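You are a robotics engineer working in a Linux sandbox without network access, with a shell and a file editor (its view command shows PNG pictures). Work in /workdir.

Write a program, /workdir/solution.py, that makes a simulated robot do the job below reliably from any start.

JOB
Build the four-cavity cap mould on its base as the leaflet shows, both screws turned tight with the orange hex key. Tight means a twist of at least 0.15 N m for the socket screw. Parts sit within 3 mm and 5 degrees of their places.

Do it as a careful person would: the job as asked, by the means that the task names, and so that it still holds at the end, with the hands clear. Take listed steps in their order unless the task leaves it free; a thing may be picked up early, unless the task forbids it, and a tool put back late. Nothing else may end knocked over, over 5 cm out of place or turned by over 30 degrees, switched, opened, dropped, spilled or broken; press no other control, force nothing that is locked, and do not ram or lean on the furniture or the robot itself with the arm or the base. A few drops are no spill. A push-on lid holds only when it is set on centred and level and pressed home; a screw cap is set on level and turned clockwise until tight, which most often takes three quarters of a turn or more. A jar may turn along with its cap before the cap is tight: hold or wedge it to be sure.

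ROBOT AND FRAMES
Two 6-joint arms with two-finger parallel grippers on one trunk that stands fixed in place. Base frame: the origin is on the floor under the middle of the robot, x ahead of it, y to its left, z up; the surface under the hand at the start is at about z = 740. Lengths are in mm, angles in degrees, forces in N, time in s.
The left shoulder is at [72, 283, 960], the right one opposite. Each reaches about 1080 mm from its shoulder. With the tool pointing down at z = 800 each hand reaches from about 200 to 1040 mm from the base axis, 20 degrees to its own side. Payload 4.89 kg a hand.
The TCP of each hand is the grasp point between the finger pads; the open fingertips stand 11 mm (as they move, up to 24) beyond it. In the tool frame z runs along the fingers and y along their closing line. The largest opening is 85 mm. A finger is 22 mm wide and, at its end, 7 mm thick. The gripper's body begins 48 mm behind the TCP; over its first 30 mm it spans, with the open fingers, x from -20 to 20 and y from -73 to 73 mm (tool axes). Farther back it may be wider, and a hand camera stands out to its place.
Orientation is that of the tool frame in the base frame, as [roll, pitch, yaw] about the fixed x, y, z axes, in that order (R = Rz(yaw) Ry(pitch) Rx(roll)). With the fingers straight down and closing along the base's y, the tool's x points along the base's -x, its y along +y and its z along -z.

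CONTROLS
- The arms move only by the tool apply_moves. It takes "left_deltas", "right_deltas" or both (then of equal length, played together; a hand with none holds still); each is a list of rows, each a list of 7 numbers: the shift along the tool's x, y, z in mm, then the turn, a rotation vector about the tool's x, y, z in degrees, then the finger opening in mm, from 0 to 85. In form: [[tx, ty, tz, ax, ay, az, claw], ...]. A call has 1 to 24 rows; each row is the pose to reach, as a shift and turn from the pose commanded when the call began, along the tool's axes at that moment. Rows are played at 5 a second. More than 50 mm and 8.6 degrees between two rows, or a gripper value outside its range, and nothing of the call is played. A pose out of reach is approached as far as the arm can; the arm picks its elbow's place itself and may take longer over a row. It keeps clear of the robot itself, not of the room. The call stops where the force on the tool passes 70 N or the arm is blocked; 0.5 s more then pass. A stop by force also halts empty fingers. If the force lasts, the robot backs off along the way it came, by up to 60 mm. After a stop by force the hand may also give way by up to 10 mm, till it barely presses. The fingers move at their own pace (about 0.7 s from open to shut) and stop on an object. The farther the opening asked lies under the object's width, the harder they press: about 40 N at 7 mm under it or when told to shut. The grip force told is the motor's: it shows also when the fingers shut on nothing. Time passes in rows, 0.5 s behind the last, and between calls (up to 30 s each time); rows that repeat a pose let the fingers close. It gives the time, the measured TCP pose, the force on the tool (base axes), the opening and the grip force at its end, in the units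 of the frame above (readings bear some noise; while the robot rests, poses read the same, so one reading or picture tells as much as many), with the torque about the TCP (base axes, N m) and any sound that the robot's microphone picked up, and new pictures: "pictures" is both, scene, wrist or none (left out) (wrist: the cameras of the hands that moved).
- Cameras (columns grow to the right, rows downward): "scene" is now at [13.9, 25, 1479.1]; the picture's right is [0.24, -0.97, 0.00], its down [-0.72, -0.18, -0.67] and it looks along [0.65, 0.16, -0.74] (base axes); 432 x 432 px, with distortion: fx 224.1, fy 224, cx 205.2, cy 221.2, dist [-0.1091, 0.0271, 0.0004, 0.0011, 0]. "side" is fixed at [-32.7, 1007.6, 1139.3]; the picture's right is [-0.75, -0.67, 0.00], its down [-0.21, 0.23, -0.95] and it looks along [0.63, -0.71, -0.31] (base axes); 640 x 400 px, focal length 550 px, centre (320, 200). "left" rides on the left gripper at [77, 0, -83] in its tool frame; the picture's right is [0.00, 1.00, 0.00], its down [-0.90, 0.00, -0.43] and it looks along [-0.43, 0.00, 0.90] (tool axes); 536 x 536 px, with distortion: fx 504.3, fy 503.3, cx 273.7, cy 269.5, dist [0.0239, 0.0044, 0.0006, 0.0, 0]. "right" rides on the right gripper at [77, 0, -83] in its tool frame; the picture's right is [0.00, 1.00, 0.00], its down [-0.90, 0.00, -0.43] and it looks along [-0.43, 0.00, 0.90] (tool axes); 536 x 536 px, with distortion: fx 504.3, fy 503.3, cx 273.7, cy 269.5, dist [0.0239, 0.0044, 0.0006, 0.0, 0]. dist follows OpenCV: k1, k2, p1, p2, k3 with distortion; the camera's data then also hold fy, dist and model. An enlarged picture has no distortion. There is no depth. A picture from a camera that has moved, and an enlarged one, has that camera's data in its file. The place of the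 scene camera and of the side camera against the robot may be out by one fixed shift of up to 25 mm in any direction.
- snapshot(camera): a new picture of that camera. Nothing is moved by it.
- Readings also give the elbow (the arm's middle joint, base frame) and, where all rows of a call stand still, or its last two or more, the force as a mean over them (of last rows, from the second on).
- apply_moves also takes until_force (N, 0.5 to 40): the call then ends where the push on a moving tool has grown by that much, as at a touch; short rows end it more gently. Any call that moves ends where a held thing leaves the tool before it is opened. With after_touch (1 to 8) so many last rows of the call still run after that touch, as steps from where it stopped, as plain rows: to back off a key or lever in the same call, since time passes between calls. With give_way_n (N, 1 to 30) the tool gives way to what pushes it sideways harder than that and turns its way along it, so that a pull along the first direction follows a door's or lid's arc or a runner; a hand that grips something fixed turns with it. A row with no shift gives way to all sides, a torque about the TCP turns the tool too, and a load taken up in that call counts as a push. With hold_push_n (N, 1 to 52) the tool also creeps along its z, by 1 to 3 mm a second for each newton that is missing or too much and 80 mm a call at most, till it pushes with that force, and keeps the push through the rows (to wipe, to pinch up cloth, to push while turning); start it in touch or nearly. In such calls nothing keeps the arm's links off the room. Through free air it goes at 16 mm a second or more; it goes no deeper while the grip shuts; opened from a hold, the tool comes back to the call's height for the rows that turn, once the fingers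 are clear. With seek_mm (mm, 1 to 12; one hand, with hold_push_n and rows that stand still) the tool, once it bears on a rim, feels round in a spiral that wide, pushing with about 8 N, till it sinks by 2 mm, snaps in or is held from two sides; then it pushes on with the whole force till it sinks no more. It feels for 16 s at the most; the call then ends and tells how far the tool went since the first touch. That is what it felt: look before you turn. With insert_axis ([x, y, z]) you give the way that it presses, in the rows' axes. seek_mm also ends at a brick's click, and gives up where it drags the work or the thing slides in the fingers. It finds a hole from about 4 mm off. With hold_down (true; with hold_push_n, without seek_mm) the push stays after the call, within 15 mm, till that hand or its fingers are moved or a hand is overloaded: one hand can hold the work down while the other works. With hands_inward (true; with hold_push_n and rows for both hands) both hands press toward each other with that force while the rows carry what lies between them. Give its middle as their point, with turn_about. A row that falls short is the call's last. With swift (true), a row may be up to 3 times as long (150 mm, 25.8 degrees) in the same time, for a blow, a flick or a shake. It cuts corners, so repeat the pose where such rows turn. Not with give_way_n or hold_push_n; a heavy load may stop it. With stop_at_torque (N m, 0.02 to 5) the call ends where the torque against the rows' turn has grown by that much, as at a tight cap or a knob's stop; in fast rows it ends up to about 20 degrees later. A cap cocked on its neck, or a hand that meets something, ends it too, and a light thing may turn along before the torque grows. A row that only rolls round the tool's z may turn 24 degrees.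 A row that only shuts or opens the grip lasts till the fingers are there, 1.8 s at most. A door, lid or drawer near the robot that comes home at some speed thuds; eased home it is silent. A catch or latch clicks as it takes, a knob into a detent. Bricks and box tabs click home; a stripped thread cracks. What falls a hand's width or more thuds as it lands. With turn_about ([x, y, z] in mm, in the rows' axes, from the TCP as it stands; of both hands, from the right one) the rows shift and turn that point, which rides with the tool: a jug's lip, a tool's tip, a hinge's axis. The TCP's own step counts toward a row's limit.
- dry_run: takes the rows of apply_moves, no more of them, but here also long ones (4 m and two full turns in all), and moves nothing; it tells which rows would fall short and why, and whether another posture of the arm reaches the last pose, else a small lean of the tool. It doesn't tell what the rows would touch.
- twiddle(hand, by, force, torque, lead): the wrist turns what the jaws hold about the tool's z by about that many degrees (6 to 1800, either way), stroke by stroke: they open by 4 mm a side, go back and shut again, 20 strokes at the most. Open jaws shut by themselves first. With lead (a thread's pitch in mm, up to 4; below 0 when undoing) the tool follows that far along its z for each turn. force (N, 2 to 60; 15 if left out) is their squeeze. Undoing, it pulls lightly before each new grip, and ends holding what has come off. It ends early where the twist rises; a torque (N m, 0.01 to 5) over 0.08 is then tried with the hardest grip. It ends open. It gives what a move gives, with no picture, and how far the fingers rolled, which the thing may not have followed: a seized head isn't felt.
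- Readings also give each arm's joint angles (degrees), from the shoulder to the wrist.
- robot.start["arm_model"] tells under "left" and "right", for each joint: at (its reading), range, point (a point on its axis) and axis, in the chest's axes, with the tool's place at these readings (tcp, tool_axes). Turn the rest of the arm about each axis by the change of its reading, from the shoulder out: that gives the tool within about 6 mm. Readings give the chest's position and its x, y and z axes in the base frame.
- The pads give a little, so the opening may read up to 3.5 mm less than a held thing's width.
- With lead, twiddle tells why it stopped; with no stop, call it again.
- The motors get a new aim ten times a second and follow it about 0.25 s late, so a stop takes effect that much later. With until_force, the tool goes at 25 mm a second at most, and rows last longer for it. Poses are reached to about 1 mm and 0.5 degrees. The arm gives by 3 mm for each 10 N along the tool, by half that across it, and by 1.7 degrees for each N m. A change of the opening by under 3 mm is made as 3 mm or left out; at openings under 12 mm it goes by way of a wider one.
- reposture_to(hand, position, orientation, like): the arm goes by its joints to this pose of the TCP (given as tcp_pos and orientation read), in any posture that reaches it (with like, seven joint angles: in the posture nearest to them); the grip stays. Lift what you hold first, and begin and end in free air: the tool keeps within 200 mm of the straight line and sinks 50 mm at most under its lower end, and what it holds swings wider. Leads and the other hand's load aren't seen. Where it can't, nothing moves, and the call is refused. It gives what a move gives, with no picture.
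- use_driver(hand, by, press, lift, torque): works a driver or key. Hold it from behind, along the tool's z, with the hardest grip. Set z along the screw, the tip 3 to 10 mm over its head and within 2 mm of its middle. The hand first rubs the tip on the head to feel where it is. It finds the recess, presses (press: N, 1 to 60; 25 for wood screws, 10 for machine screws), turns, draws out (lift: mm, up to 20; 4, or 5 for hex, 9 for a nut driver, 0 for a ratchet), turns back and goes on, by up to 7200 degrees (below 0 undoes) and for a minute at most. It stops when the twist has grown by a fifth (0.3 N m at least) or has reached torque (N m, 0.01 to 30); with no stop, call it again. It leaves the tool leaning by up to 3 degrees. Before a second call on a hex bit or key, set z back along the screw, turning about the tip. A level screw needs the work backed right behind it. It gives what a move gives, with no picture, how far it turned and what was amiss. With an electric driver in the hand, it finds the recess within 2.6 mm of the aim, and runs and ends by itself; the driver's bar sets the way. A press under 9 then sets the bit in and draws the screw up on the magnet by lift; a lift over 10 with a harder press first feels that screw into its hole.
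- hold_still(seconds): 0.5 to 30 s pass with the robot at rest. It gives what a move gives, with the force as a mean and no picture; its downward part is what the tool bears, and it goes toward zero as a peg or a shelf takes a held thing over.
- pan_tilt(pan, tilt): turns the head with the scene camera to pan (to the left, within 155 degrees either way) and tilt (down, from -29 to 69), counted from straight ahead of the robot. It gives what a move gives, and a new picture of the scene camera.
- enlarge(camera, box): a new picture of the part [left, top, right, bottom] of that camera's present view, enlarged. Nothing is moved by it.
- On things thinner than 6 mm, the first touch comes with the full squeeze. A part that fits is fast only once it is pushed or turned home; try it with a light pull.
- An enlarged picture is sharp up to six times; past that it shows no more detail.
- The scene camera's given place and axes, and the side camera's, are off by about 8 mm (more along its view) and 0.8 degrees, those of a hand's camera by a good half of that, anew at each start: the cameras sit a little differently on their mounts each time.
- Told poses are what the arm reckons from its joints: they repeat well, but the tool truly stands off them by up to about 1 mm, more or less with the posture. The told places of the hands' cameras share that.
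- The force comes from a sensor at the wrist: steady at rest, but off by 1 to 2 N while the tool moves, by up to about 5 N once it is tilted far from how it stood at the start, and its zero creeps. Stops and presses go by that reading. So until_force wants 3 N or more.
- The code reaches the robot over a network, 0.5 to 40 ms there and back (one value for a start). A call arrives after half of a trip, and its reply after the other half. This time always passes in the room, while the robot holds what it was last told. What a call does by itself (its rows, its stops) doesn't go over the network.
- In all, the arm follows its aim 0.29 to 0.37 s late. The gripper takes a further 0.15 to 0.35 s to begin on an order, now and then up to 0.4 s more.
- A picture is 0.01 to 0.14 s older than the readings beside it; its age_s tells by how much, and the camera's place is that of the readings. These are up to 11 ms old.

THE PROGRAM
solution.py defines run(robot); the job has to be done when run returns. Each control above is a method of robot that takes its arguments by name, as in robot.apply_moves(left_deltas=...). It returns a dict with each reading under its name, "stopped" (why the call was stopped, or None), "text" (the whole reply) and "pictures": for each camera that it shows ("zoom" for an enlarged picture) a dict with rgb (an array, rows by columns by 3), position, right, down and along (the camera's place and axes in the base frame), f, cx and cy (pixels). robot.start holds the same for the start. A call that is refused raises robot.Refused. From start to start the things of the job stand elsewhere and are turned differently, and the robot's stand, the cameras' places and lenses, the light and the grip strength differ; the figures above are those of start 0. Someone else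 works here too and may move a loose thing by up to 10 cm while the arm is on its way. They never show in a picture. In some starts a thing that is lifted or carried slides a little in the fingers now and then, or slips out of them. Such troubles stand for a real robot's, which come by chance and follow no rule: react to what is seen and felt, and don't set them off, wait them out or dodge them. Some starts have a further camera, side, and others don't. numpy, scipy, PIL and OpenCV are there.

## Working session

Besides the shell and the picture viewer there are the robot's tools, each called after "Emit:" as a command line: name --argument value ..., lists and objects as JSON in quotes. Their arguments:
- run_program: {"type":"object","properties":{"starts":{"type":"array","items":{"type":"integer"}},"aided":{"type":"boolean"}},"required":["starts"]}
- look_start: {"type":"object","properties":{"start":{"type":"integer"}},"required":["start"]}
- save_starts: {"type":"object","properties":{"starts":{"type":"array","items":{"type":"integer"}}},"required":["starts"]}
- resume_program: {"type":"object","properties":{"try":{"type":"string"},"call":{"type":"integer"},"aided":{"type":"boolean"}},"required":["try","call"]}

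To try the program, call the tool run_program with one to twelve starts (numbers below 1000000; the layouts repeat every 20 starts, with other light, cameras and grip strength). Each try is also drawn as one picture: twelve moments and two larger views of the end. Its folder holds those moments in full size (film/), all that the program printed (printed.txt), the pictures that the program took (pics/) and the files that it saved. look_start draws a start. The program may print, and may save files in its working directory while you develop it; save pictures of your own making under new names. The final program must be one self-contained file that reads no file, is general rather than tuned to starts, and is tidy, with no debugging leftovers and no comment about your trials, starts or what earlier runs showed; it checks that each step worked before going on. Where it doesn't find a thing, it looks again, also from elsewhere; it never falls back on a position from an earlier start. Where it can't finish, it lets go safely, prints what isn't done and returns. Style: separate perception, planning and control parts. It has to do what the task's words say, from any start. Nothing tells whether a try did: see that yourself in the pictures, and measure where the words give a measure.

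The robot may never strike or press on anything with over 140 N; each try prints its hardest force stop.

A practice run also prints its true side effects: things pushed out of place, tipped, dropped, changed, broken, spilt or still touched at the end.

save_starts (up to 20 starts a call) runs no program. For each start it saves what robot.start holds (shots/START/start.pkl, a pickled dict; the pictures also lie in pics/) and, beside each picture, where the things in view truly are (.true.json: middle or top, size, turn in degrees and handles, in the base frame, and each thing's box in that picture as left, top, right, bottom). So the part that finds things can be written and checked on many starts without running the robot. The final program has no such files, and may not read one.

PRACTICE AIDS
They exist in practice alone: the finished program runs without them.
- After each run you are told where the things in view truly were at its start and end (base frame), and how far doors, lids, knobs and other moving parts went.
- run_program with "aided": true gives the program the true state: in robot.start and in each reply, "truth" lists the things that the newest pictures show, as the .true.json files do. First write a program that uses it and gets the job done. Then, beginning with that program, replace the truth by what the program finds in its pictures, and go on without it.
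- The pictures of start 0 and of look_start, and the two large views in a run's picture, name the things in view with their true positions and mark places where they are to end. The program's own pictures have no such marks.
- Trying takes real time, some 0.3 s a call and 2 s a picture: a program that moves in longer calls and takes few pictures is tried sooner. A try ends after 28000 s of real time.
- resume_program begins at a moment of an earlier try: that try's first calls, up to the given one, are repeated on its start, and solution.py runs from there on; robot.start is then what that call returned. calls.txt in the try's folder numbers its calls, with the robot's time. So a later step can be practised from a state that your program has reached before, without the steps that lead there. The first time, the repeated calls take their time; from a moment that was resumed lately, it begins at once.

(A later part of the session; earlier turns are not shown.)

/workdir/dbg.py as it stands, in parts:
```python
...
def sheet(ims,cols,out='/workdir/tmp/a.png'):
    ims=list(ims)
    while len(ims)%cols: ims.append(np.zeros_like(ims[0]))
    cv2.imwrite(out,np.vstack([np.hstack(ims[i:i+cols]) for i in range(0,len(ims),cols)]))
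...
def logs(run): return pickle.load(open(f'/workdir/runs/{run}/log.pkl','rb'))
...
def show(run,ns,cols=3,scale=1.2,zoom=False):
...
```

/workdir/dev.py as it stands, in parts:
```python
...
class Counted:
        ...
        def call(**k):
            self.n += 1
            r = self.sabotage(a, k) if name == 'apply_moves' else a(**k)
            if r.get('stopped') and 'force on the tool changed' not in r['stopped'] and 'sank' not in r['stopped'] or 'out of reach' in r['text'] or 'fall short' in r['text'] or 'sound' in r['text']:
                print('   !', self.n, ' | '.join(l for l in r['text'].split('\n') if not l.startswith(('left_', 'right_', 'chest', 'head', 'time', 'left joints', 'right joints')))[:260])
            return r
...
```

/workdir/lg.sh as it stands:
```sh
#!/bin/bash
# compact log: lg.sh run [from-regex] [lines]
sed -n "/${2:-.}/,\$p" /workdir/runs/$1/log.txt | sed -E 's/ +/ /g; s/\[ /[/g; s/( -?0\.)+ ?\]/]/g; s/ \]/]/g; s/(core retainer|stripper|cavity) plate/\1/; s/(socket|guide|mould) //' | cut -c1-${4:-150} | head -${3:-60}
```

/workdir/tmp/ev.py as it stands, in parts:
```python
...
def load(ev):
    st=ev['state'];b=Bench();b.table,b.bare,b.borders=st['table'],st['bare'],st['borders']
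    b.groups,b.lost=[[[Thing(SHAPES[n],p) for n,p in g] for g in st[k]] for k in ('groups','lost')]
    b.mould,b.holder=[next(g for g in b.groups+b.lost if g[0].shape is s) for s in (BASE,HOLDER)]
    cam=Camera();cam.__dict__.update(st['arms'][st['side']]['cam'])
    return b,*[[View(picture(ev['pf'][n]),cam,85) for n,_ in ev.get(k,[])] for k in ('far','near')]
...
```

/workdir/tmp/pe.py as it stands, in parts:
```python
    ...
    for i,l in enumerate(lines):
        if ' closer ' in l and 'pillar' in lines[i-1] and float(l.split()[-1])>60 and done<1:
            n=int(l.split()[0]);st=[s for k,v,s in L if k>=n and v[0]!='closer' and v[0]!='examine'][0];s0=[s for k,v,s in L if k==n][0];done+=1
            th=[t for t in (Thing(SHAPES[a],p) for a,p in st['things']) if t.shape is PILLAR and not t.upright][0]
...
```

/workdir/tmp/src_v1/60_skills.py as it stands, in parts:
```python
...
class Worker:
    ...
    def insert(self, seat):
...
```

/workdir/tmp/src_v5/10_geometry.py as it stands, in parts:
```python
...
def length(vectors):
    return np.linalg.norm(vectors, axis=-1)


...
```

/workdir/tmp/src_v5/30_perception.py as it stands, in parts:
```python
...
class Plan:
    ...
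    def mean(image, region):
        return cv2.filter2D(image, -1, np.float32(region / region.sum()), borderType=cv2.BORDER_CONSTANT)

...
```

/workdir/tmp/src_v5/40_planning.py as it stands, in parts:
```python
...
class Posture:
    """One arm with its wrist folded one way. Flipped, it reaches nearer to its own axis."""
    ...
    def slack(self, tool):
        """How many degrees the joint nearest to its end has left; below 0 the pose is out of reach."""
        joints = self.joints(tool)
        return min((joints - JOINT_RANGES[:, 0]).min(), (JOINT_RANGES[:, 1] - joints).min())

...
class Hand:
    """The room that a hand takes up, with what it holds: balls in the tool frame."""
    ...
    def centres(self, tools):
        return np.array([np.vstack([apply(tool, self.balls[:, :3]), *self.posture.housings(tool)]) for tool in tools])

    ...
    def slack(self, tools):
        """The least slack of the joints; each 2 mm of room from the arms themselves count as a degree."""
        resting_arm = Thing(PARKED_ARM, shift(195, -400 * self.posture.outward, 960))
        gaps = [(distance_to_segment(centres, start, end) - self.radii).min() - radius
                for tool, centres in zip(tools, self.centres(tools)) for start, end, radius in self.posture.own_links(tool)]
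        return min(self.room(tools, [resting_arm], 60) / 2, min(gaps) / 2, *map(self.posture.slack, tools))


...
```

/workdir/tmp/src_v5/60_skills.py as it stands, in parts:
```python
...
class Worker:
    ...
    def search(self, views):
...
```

View /workdir/tmp/a.png

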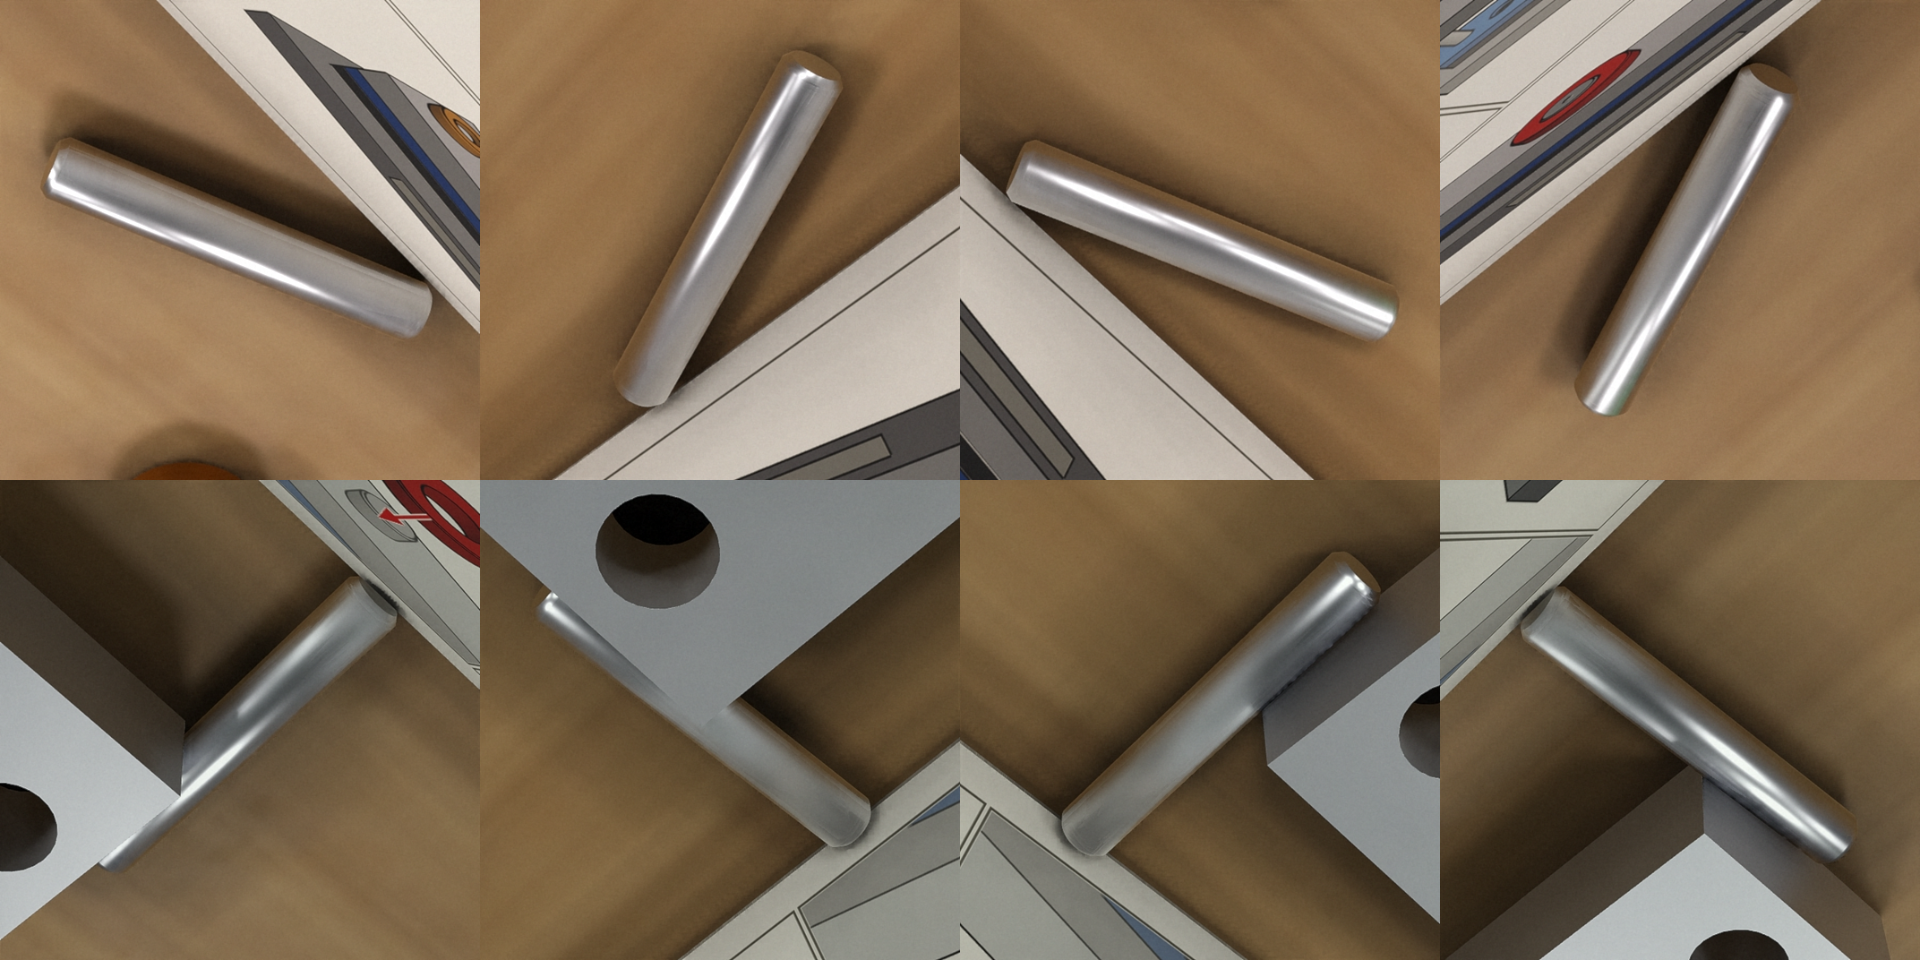

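```bash
cd /workdir && sed -i "s/and v\[0\]!='closer' and v\[0\]!='examine'\]\[0\]/and v[0]!='closer' and v[0]!='examine' and any(a=='guide pillar' and p[2,2]<.5 for a,p in s['things'])][0]/; s/float(l.split()\[-1\])>60 and/float(l.split()[-1])>60 and float(l.split()[2])>.4 and/" tmp/pe.py && python3 tmp/pe.py; cat > tmp/fb2.py <<'EOF'
import sys; sys.path.insert(0,'/workdir')
from dbg import *
from scipy.optimize import differential_evolution
D=pickle.load(open('/workdir/runs/037_start79/body.pkl','rb'))
C=[];Y=[];S=[];I=[]
for side,fl,path,n,m in D:
    P=Posture(side,fl);H=Hand(P,85)
    k=int(m[0])-1 if m else len(path)
    if k<n: continue
    for j,y in ((k-1,1),(k,-1))[:2 if m and 'body' in m[1] else 1]:
        if H.slack([path[j]])>1.5: C.append(H.centres([path[j]])[0]);Y.append(y);I.append((side[0],int(fl)))
C=np.array(C);Y=np.array(Y);R=H.radii
def gaps(p):
    b=np.abs(C-[0,0,(p[2]+p[3])/2])-[p[0],p[1],abs(p[3]-p[2])/2]
    d=length(np.maximum(b,0))+np.minimum(b.max(-1),0)
    return np.minimum(d,length(C[...,:2])-p[4])-R
r=differential_evolution(lambda p:np.mean(np.clip(-gaps(p).min(1)*Y+3,0,25)),[(40,200),(200,550),(700,950),(900,1200),(30,150)],seed=1,maxiter=40,popsize=8)
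G=gaps(r.x);g=G.min(1);print(r.x,r.fun,len(Y),np.sort(g[Y>0])[:20].round(),np.sort(g[Y<0])[-30:].round())
for i in np.argsort(g*Y)[:16]: print(I[i],Y[i],round(g[i]),G[i].argmin()-len(R),*[C[i,j].round() for j in (-8,-3,-2,-1)])
EOF
python3 tmp/fb2.py; python3 -c "
import cv2,glob,numpy as np
a=cv2.imread('tmp/a.png');f=sorted(glob.glob('runs/035_start82/film/*'));print([x.split('/')[-1] for x in f]);b=np.hstack([cv2.resize(cv2.imread(x),(880,600)) for x in (f[0],f[-1])]);cv2.imwrite('tmp/a.png',np.vstack([a,b]))"
```

```text
035_start81    732 closer 0.58 0.62 [626.18 266.56 745.53] 89.31
035_start74    647 closer 0.60 0.63 [597.3  277.67 745.89] 90.55
[158.72 529.44 900.12 900.12  30.25] 5.131510059266523 462 [-73. -63. -53. -49. -43. -41. -41. -40. -39. -38. -37. -35. -34. -34. -32. -31. -31. -29. -27. -27.] [ 1.  2.  2.  2.  3.  3.  4.  4.  9. 10. 12. 17. 17. 18. 18. 18. 18. 18. 18. 18. 23. 23. 23. 24. 25. 25. 31. 37. 59. 71.]
('r', 0) 1 -73 -2 [ 20. 116. 890.] [  26.   64. 1046.] [ 10. -14. 986.] [134. -41. 986.]
('l', 1) -1 71 -79 [323. 318. 987.] [ 201.  337. 1097.] [ 290.  378. 1117.] [ 238.  493. 1117.]
('l', 0) 1 -63 -2 [201. -64. 919.] [ 51. -97. 978.] [ 27.   0. 983.] [150.  31. 983.]
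('l', 1) -1 59 -91 [320. 364. 957.] [ 240.  361. 1101.] [ 329.  407. 1101.] [ 271.  520. 1101.]
('r', 0) 1 -53 -3 [ 37.  46. 900.] [   6.   19. 1060.] [ -12.  -77. 1036.] [ 113. -100. 1036.]
('l', 0) 1 -49 -2 [116. -73. 929.] [  64. -100. 1083.] [  40.  -11. 1044.] [ 162.   23. 1044.]
('l', 1) 1 -43 -5 [239. 178. 879.] [112. 159. 982.] [177.  84. 994.] [273. 168. 994.]
('r', 0) 1 -41 -2 [216. 117. 916.] [ 73.  71. 984.] [ 49.  -8. 928.] [170. -46. 928.]
('r', 0) 1 -41 -5 [252. 119. 884.] [124. 130. 988.] [ 90.  39. 963.] [209.  -6. 963.]
('r', 0) 1 -40 -5 [207. 180. 915.] [ 65. 123. 976.] [ 43.  40. 925.] [166.   8. 925.]
('l', 1) 1 -39 -5 [258. -68. 882.] [131. -13. 970.] [ 166.  -81. 1034.] [ 279.  -23. 1034.]
('l', 1) 1 -38 -6 [ 69. -15. 861.] [  88.   11. 1023.] [ 125.  -77. 1052.] [ 242.  -28. 1052.]
('r', 0) -1 37 -75 [ 253. -136.  876.] [ 320. -267.  951.] [ 235. -273. 1003.] [ 244. -400. 1003.]
('r', 0) 1 -37 -6 [165. -84. 938.] [ 102.   55. 1000.] [  72.  -22. 1057.] [ 190.  -68. 1057.]
('r', 0) 1 -35 -6 [191. 208. 938.] [  46.  242. 1008.] [ 28. 147. 984.] [153. 124. 984.]
('l', 0) 1 -34 -5 [234. -98. 893.] [ 105. -155.  980.] [ 76. -65. 947.] [197. -26. 947.]
['00_0s.png', '01_69s.png', '02_136s.png', '03_222s.png', '04_310s.png', '05_433s.png', '06_538s.png', '07_743s.png', '08_1023s.png', '09_1263s.png', '10_1479s.png', '11_1713s.png']
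```

View /workdir/tmp/a.png

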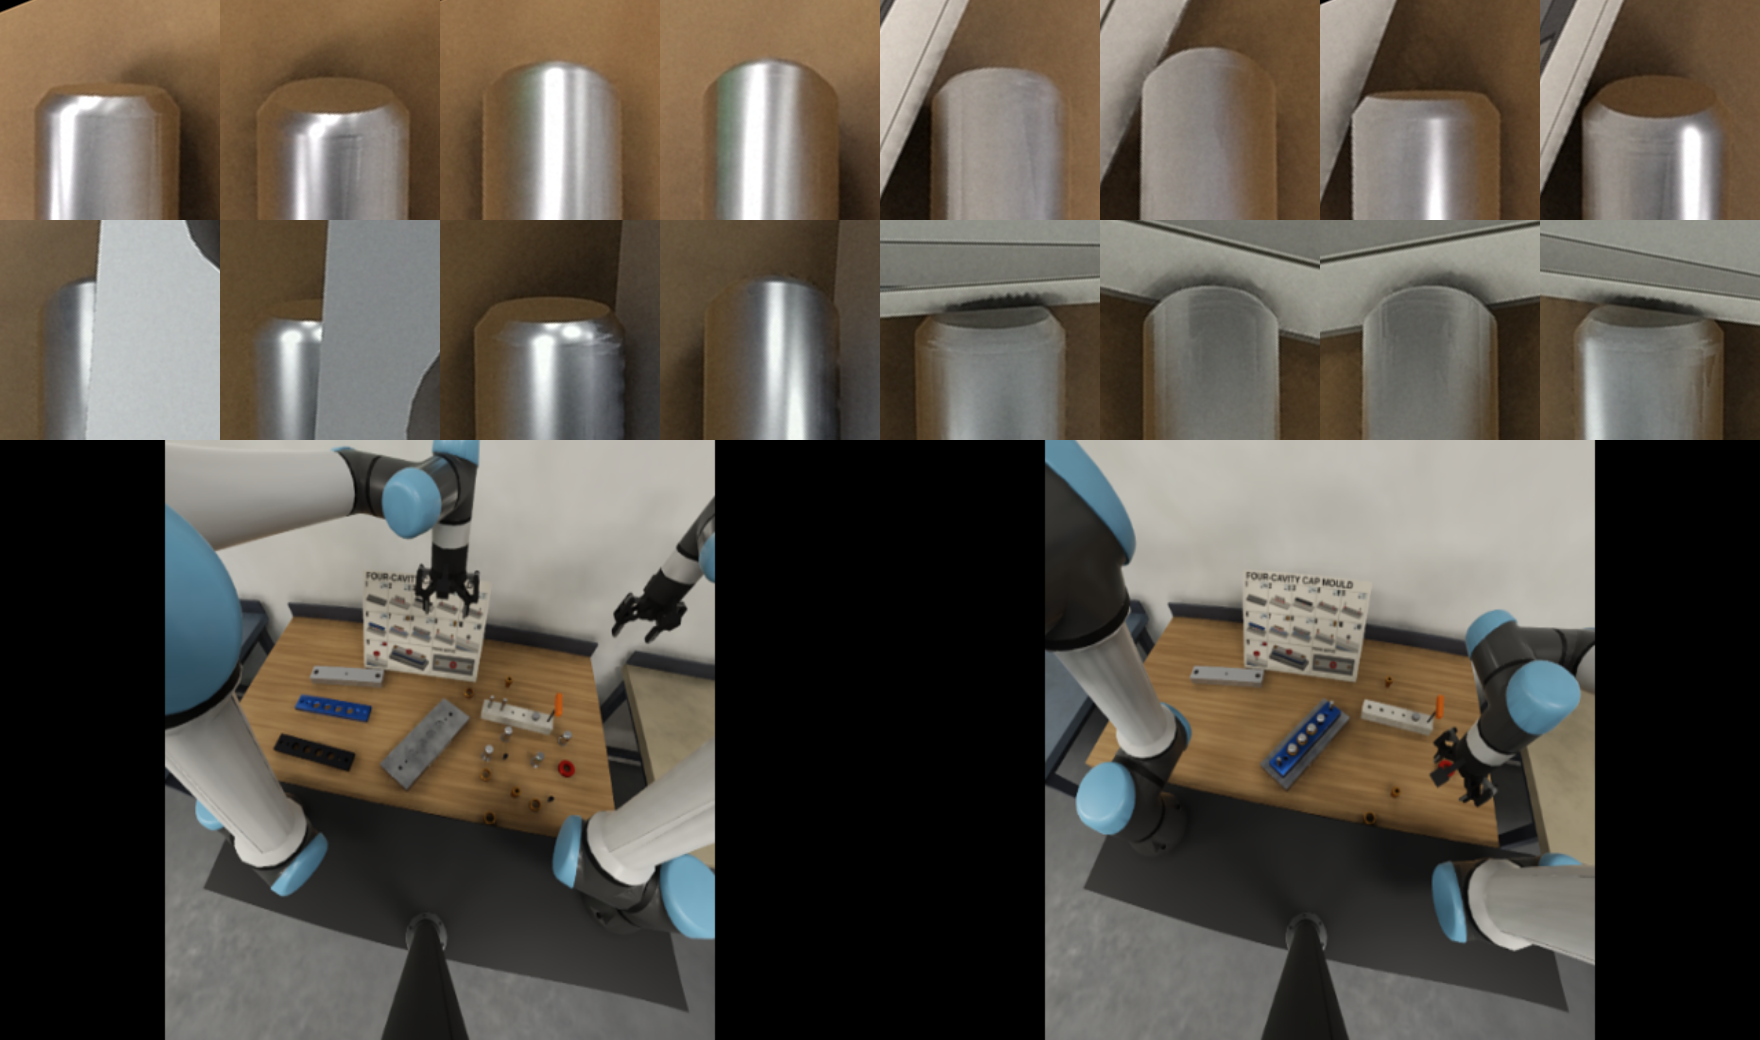

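```bash
cd /workdir && sed -i 's/\[(40,200),(200,550),(700,950),(900,1200),(30,150)\]/[(100,220),(500,650),(700,790),(780,900),(10,60)]/; s/\[:16\]: print/[:10]: print/' tmp/fb2.py; python3 tmp/fb2.py
```

```text
[157.97 530.4  745.52 799.97  10.  ] 1.1470464625571073 462 [-53. -43. -32. -29. -21. -14. -12. -11.  -9.  -4.  -2.  -1.  -1.  -1.  -1.   0.   0.   1.   1.   1.] [ -2.  -2.  -2.  -2.  -2.  -2.  -2.  -2.  -1.  -1.  -1.  -1.  -0.  -0.  -0.   1.   1.   1.   1.   2.  17.  32.  32.  42.  50.  59.  59.  67.  84. 117.]
('l', 1) -1 117 -103 [323. 318. 987.] [ 201.  337. 1097.] [ 290.  378. 1117.] [ 238.  493. 1117.]
('l', 1) -1 84 -139 [320. 364. 957.] [ 240.  361. 1101.] [ 329.  407. 1101.] [ 271.  520. 1101.]
('r', 1) -1 67 -140 [ 142. -166.  976.] [ 160. -244. 1120.] [ 255. -212. 1120.] [ 296. -332. 1120.]
('r', 0) -1 59 -140 [ 174. -174.  968.] [ 180. -254. 1112.] [  83. -277. 1112.] [ 112. -400. 1112.]
('r', 0) -1 59 -133 [ 244. -344.  968.] [ 200. -277. 1112.] [ 100. -283. 1112.] [ 108. -410. 1112.]
('r', 0) 1 -53 -2 [ 20. 116. 890.] [  26.   64. 1046.] [ 10. -14. 986.] [134. -41. 986.]
('l', 1) -1 50 -139 [138. 334. 999.] [ 103.  185. 1060.] [ 170.  117. 1027.] [ 260.  206. 1027.]
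('l', 0) 1 -43 -2 [201. -64. 919.] [ 51. -97. 978.] [ 27.   0. 983.] [150.  31. 983.]
('l', 1) -1 42 -133 [144. 160. 979.] [ 150.  279. 1092.] [ 246.  273. 1116.] [ 255.  399. 1116.]
('r', 0) 1 -32 -3 [ 37.  46. 900.] [   6.   19. 1060.] [ -12.  -77. 1036.] [ 113. -100. 1036.]
```

```bash
cd /workdir && g(){ grep -B$3 -A${4:-0} -m1 "$2" runs/035_start$1/log.txt | sed -E 's/ +/ /g; s/\[ /[/g; s/( -?0\.)+ ?\]/]/g; s/ \]/]/g' | cut -c1-135 | grep -v " own "; echo; }; g 73 "no free spot" 6 4; g 76 "no free spot" 6 5; g 75 "pillar stopped" 13 6;  g 75 "caught at" 4 5; g 79 "caught at" 4 5; g 78 "not seen in the holder" 9 2; g 79 "not seen in the holder" 7 1; g 78 "cannot bring the guide" 8 0
```

```text
 523 key touch -4.74
 525 stroke -0.64 False [-1.8 0.8 8.2] [-0.24 0.19 0.32]
 529 tip 0.62/44 [-0.42 1.36] 0.68/43 [5.97 1.27]
 531 gauge 14.11
 533 hold 0.69/106 [0. 0. 0. -0.71 -3.46 0.11]
 533 key [-7.88 1.24 -131.95 0.75 3.59 -0.88]
there is no free spot for the hex key; trying again
#8 tighten a screw call 533 t 937.6 left
 536 refit mould base 0.72/1057 [0.03 -0.16 0. 0. 0. 0.01]
 536 trim core retainer plate 0.74/314 [-0.03 -0.41 0.01 0. 0. -0.02]

 590 examine stripper ring 0.88 [336.16 101.6 748.41] [337.47 98.27 746.21] 0.32
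 602 closer 0.91 0.69 [337.49 98.47 746.11] 0.29
#13 fit the stripper plate call 602 t 1154.0 left
 602 grasp left False 0 13 3.06
 605 refit stripper plate 0.80/367 [-0.51 0. 0. 0. 0. -0.07]
 607 refit stripper plate 0.74/245 [0.34 0.03 0. 0. 0. -0.1]
there is no free spot for the stripper plate; trying again
 613 hold stripper plate 0.82/211 [0.08 0.17 -0.44 -0.45 0.21 -0.14] 0.81/211 [0.16 0.16 -0.59 -0.42 0.25 -0.14]
#13 fit the stripper plate call 631 t 1217.0 left
 631 grasp left False 0 3 1.81
 635 refit stripper plate 0.85/365 [-0.07 -0.36 0. 0. 0. 0.18]
 637 refit stripper plate 0.82/245 [0.06 0.19 0. 0. 0. -0.05]

 708 seek 30.15 [0.35 -1.45]
 709 touch 30.15 [1.6 -0.5 1.4] [-0.35 -2.45]
 710 hold guide pillar 0.61/89 [-1.94 -0.07 -0.26 -0.11 0.7] 0.62/89 [-2.22 -0.08 -0.05 -0.27 0.61]
 711 seek 28.74 [1.84 -3.02]
 712 touch 28.64 [1.7 0.7 1.2] [1.44 -2.82]
 713 hold guide pillar 0.34/87 [-0.07 -0.42 -0.01 -0.75 0.08] 0.65/87 [-3.57 -0.21 -0.5 0.17 -0.99]
 715 touch 29.45 [1. -1. 0.4] [-0.01 -0.5]
 716 hold guide pillar 0.64/88 [-0.12 0.01 -0.01 0.22 0.01] 0.64/88 [-0.57 0. 0.43 0.09 0.37]
 717 touch 29.47 [1.3 -0.9 0.9] [0.22 -0.57]
 718 hold guide pillar 0.63/88 [-0.08 0. 0. 0.01 0.13] 0.67/96 [-1.45 -0.04 1.2 -0.08 -0.23]
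 719 seek 28.62 [-2.88 -5.7]
 720 touch 28.71 [0.5 -0.7 0.3] [-2.98 -5.7]
 721 hold guide pillar 0.66/87 [-1.83 0.03 -0.2 0.54 0.95] 0.70/87 [-1.59 0.01 -0.23 0.17 3.94]
the guide pillar stopped 29.0 mm from its level; trying again
#11 fit the guide pillar call 722 t 1436.9 left
 725 refit mould base 0.79/368 [-0.04 -0.35 0. 0.01 0. 0.11]
 725 trim core retainer plate 0.82/108 [0.05 0.06 0. 0. 0. -0.01]
 726 hold guide pillar 0.62/101 [-0.05 0.08 0.04 -0.1 0.6] 0.75/98 [2.71 0.21 -1.81 -0.83 6.21]
 731 touch 30.62 [0.3 -0.9 0.8] [0.03 -0.89]

 947 trim guide pillar 0.76/66 [-0.13 -0.52]
 950 trim guide pillar 0.77/57 [-0.54 -0.46]
 953 hold cavity plate 0.86/76 [1.06 0.45 1.41 -0.4 -0.64 -0.08] 0.95/80 [0.25 0.27 2.44 0.11 0.28 0.08]
 959 hold cavity plate 0.91/78 [0.31 0.01 -0.06 0.02 1.31 0.55] 0.92/80 [0.56 0.09 -0.35 -0.17 1.06 0.48]
the cavity plate caught at one end; trying again
#18 fit the cavity plate call 960 t 1811.6 left
 963 trim guide pillar 0.75/67 [0.41 -0.15 -0.01]
 966 trim guide pillar 0.80/66 [-0.22 -0.21 0.01]
 969 hold cavity plate 0.95/80 [-0.31 -0.02 0.06 0.04 -1.3 -0.55] 0.95/80 [-0.33 -0.02 0.08 0.05 -1.29 -0.54]
 975 hold cavity plate 0.89/78 [-0.07 -0.02 0.06 0.08 -0.02 -0.01] 0.89/78 [-0.1 -0.03 0.09 0.09 0.01]

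 993 trim guide pillar 0.75/66 [-0.22 0.09]
 996 trim guide pillar 0.70/67 [-0.02 -0.18]
 999 hold cavity plate 0.95/82 [0.59 0.1 -0.23 0.19 0.04 0.01] 0.95/82 [0.66 0.1 -0.31 0.17 -0.02 0.01]
 1005 hold cavity plate 0.91/83 [0.3 0.02 -0.17 0.04 0.72 0.29] 0.92/82 [0.4 0.06 -0.3 -0.05 0.66 0.27]
the cavity plate caught at one end; trying again
#18 fit the cavity plate call 1006 t 1889.7 left
 1009 trim guide pillar 0.78/65 [0.23 -0.01]
 1012 trim guide pillar 0.70/67 [0.09 0.22]
 1015 hold cavity plate 0.94/81 [-0.22 -0.03 0.1 0.09 -0.76 -0.28] 0.95/80 [-0.24 -0.03 0.12 0.09 -0.75 -0.28]
 1021 hold cavity plate 0.93/82 [0.2 0. -0.12 0.02 0.54 0.07] 0.93/82 [0.25 0. -0.18 0.02 0.47 0.08]

 540 tip 0.76/42 [0.55 0.16] 0.76/42 [0.55 0.16]
 542 gauge -0.19
 544 hold 0.84/161 [0. 0. 0. 0. 1.29 0.04]
 544 key [-63.87 0.16 -98.9 31.89 31.88 85.8]
 549 touch 0.11 [0.5 -0.6 1.4] [-0.35 -0.68]
 551 grasp left False 0 3 1.61
 554 refit holder 0.63/387 [-0.36 0.46 0.05 0.01 0. 0.04]
 554 trim hex key 0.39/99 [0.2 4.24 0.04 2.25 -0.17 8.23]
the hex key was not seen in the holder; trying again
 579 examine hex key 0.34 [423.45 -10.01 748.04] [320.54 -76.21 878.79] 77.33
 591 examine hex key 0.77 [483.45 -190.01 858.04] [513.31 -192.41 805.31] 2.10

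 648 hold 0.80/159 [0. 0. 0. 0.16 1.4 -0.06]
 648 key [-62.24 -0.28 -103.87 28.12 28.4 86.75]
 653 touch -0.17 [-0.4 0. 1.] [-0.12 -0.75]
 655 grasp left False 0 3 1.97
 658 refit holder 0.59/389 [-0.13 -0.57 0.02 0.01 0. 0.04]
 658 trim hex key 0.15/99 [1.5 -1.74 -0.18 -1.26 -0.42 -6.42]
the hex key was not seen in the holder; trying again
 688 examine hex key 0.71 [635.91 -205.94 857.76] [671.67 -198.7 804.6] 5.74

 715 refit holder 0.85/286 [1.09 0.63 0. 0. 0. -0.07]
 715 trim guide pillar 0.69/75 [0.45 0.06 0. 0.1 -0.22]
 717 refit holder 0.84/256 [0. 0.05 0. 0. 0. 0.05]
 717 trim guide pillar 0.68/75 [-0.19 0.08 0. 0.07 0.08]
the right arm has no clear way; trying again
#12 fit the guide pillar call 720 t 1406.4 right
the hand cannot bring the guide pillar to its place; trying again
```

```bash
cd /workdir && ./lg.sh 035_start75 '^#11' 18 130 | tail -11;  ./lg.sh 035_start73 ' 513 ' 40 110 | grep -v "own\|refit\|trim\| hold" | head -30; python3 -c "
from dbg import *
L=logs('035_start75');n=[k for k,v,_ in L if v[0]=='hold' and 690<k<712]
sheet(show('035_start75',[n[0]-1],0,.7)+show('035_start75',n[:3],0,.7,True)+show('035_start73',[529],0,.7,True)+show('035_start73',[533],0,.7)+show('035_start78',[554],0,.7)+show('035_start79',[658],0,.7),4)"
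```

```text
 692 trim pillar 0.73/75 [0.25 0.01 0. 0.02 -0.1]
 698 refit base 0.76/336 [-0.58 -0.24 0. 0. 0. 0.24]
 698 own 0.98/81 [-0.53 -0.3 0. 0. 0. 0.1]
 698 trim core retainer 0.86/88 [0.89 0.62 0. 0. 0. -0.1]
 699 hold pillar 0.68/103 [-0.53 0.21 -0.03 -0.22 -0.47] 0.71/103 [-1.52 0.12 0.99 -0.26 -0.03]
 704 touch 31.73 [0.5 -1. 0.6] [-0.29 -0.41]
 705 hold pillar 0.61/103 [-0.06 0.04 -0.04 0.2 0.94] 0.65/85 [-2.53 -0.14 2.24 -0.01 -0.32]
 706 touch 31.68 [0.7 -1.2 0.8] [0.52 -0.5]
 707 hold pillar 0.60/103 [-0.16 -0.03 -0.05 0.03 1.15] 0.62/103 [-0.65 -0.05 0.46 0.05 1.51]
 708 seek 30.15 [0.35 -1.45]
 709 touch 30.15 [1.6 -0.5 1.4] [-0.35 -2.45]
 513 tip 0.89/44 [0. 0.03] 0.89/44 [0. 0.03]
 515 key touch -3.42
 517 stroke 0.58 False [-2.1 0.3 7.6] [-0.03 0.23 0.03]
 521 tip 0.89/44 [0.16 -0.22] 0.89/44 [0.16 -0.22]
 523 key touch -4.74
 525 stroke -0.64 False [-1.8 0.8 8.2] [-0.24 0.19 0.32]
 529 tip 0.62/44 [-0.42 1.36] 0.68/43 [5.97 1.27]
 531 gauge 14.11
 533 key [-7.88 1.24 -131.95 0.75 3.59 -0.88]
there is no free spot for the hex key; trying again
#8 tighten a screw call 533 t 937.6 left
 538 tip 0.60/44 [-0.02 -0.22] 0.84/44 [6.96 -0.26]
 540 gauge -0.72
 542 key [-15.05 0.97 -131.22 0.58 7.03 -0.89]
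 546 tip 0.93/45 [0.12 -0.15] 0.93/45 [0.12 -0.15]
 548 gauge -0.26
 550 key [-15.25 0.81 -130.95 0.48 7.16 -1.05]
 555 touch 0.20 [-0.6 0.7 6.1] [-0.34 -0.83]
the key has slid in the fingers; trying again
#8 tighten a screw call 570 t 1000.2 left
 570 grasp left False 0 3 2.12
 584 tip 0.87/45 [-1.36 0.25] 0.87/45 [-1.36 0.26]
 586 gauge 0.25
```

View /workdir/tmp/a.png

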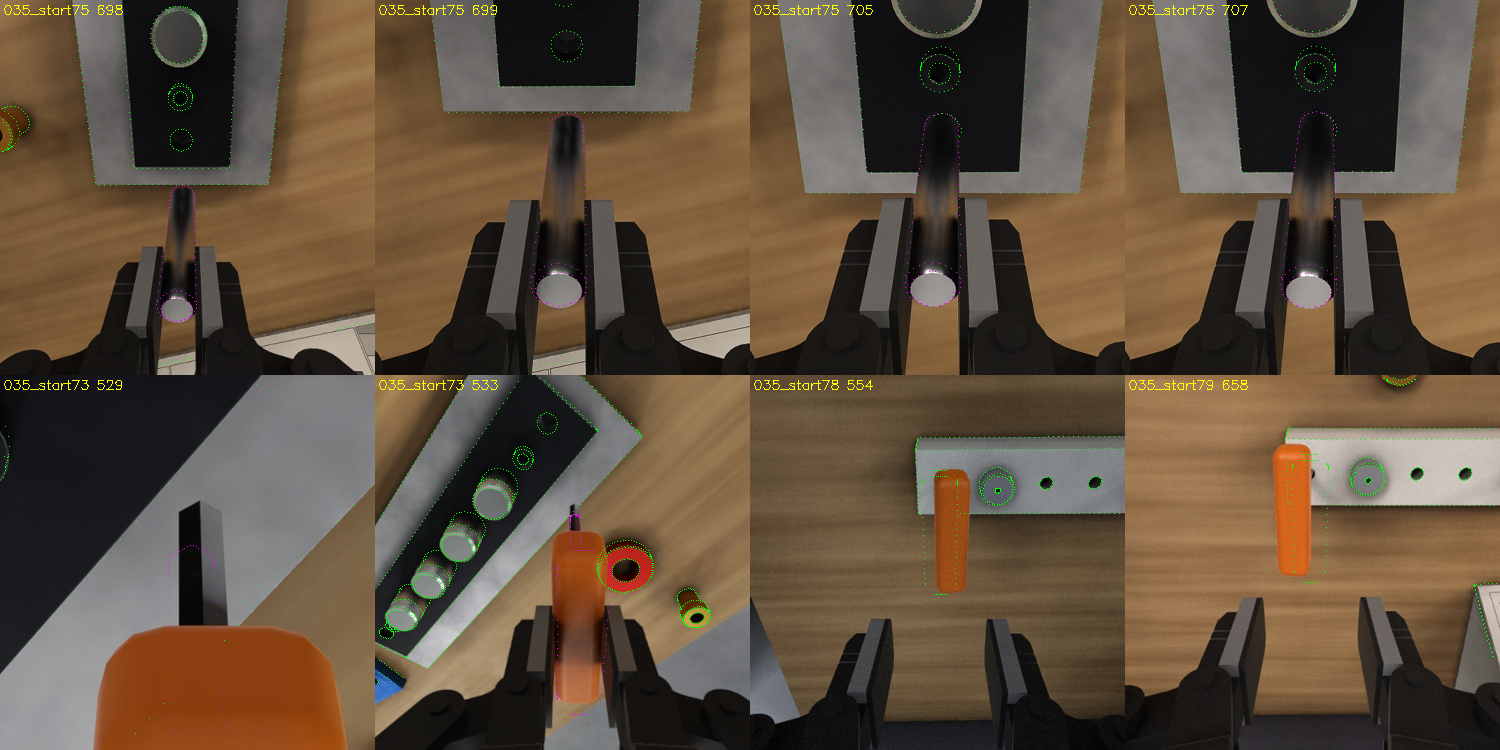

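```bash
cd /workdir && cat > miss.py <<'EOF'
import sys,glob,re,collections
import numpy as np
tot=collections.Counter();miss=collections.defaultdict(list);P=[]
for d in sorted(sum([glob.glob(f'/workdir/runs/{a}*') for a in sys.argv[1:]],[])):
    step=None;first=True
    for l in open(d+'/log.txt'):
        if l.startswith('#'): step=re.sub(r'#\d+ (fit the )?| call.*\n','',l);first=True
        w=l.split()
        if 'trim core ret' in l: tr=re.search(r'\[(.*)\]',l).group(1).split()[:2]
        if ' hold ' in l: ho=re.findall(r'\[([^\]]*)\]',l)
        if len(w)>2 and w[1]=='touch' and first:
            first=False;tot[step]+=1
            if abs(float(w[2]))>1.5: miss[step].append(f'{d[-2:]}:{w[0]}:{w[2]}')
            if 'pillar' in step: P.append([float(w[2]),*map(float,tr),*[float(ho[0].split()[i]) for i in (0,1,3,4)]])
for s in tot: print(s,tot[s],len(miss[s]),' '.join(miss[s]))
P=np.array(P);np.set_printoptions(precision=2,suppress=True);print(P[P[:,0]>1.5]);print(P[P[:,0]<1.5].mean(0),P[P[:,0]<1.5].std(0))
EOF
python3 miss.py 031 032 035
```

```text
core 95 4 51:83:5.42 46:112:5.24 75:145:4.14 83:143:2.20
core retainer plate 23 0 
socket screw 44 0 
put the key back 18 2 41:360:28.86 78:684:28.91
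guide pillar 42 14 56:372:30.68 56:394:29.73 73:670:18.83 73:697:31.96 75:704:31.73 75:731:30.62 81:936:18.82 81:957:26.27 81:1113:18.47 81:1134:27.94 81:1246:31.47 81:1278:26.38 81:1413:16.70 81:1434:28.06
stripper plate 20 6 57:395:35.28 80:871:18.99 81:1470:29.97 81:1499:29.94 81:1559:29.77 81:1588:30.07
stripper ring 63 2 55:592:-1.71 55:649:-2.42
cavity plate 15 3 41:554:6.68 73:913:7.31 78:941:6.20
guide bush 30 10 53:660:-2.03 55:704:-2.42 55:729:-1.55 56:591:17.20 57:567:-1.74 73:1010:-1.65 74:1268:17.49 74:1297:-1.88 76:896:17.32 76:923:-2.38
sprue bush 12 0 
locating ring 15 0 
tighten a screw 16 2 72:384:29.03 82:561:29.33
[[30.68 -0.68  0.72  0.05  0.05 -0.45  0.1 ]
 [29.73  0.66  0.25 -0.48  0.03 -0.33 -0.32]
 [18.83  1.09 -1.31 -0.13 -0.17 -0.15 -0.68]
 [31.96  1.2  -0.14  0.15 -0.17 -0.32 -0.85]
 [31.73  0.89  0.62 -0.53  0.21 -0.22 -0.47]
 [30.62  0.05  0.06 -0.05  0.08 -0.1   0.6 ]
 [18.82  0.74 -0.36  0.51 -0.07 -0.02 -0.45]
 [26.27 -0.05 -0.08  0.1  -0.03  0.1   0.98]
 [18.47  0.04 -0.06 -0.14 -0.05  0.14 -0.71]
 [27.94 -0.01  0.02  0.32  0.    0.31  1.84]
 [31.47  0.   -0.01 -0.13 -0.06  0.03 -0.54]
 [26.38 -0.05  0.    0.01  0.02  0.13 -0.29]
 [16.7   0.11  0.02 -0.41 -0.09 -0.21 -0.19]
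 [28.06 -0.1  -0.03  0.18 -0.02  0.16  1.08]]
[ 0.    0.21 -0.01  0.    0.03  0.   -0.43] [0.29 0.71 0.54 0.23 0.16 0.29 0.26]
```

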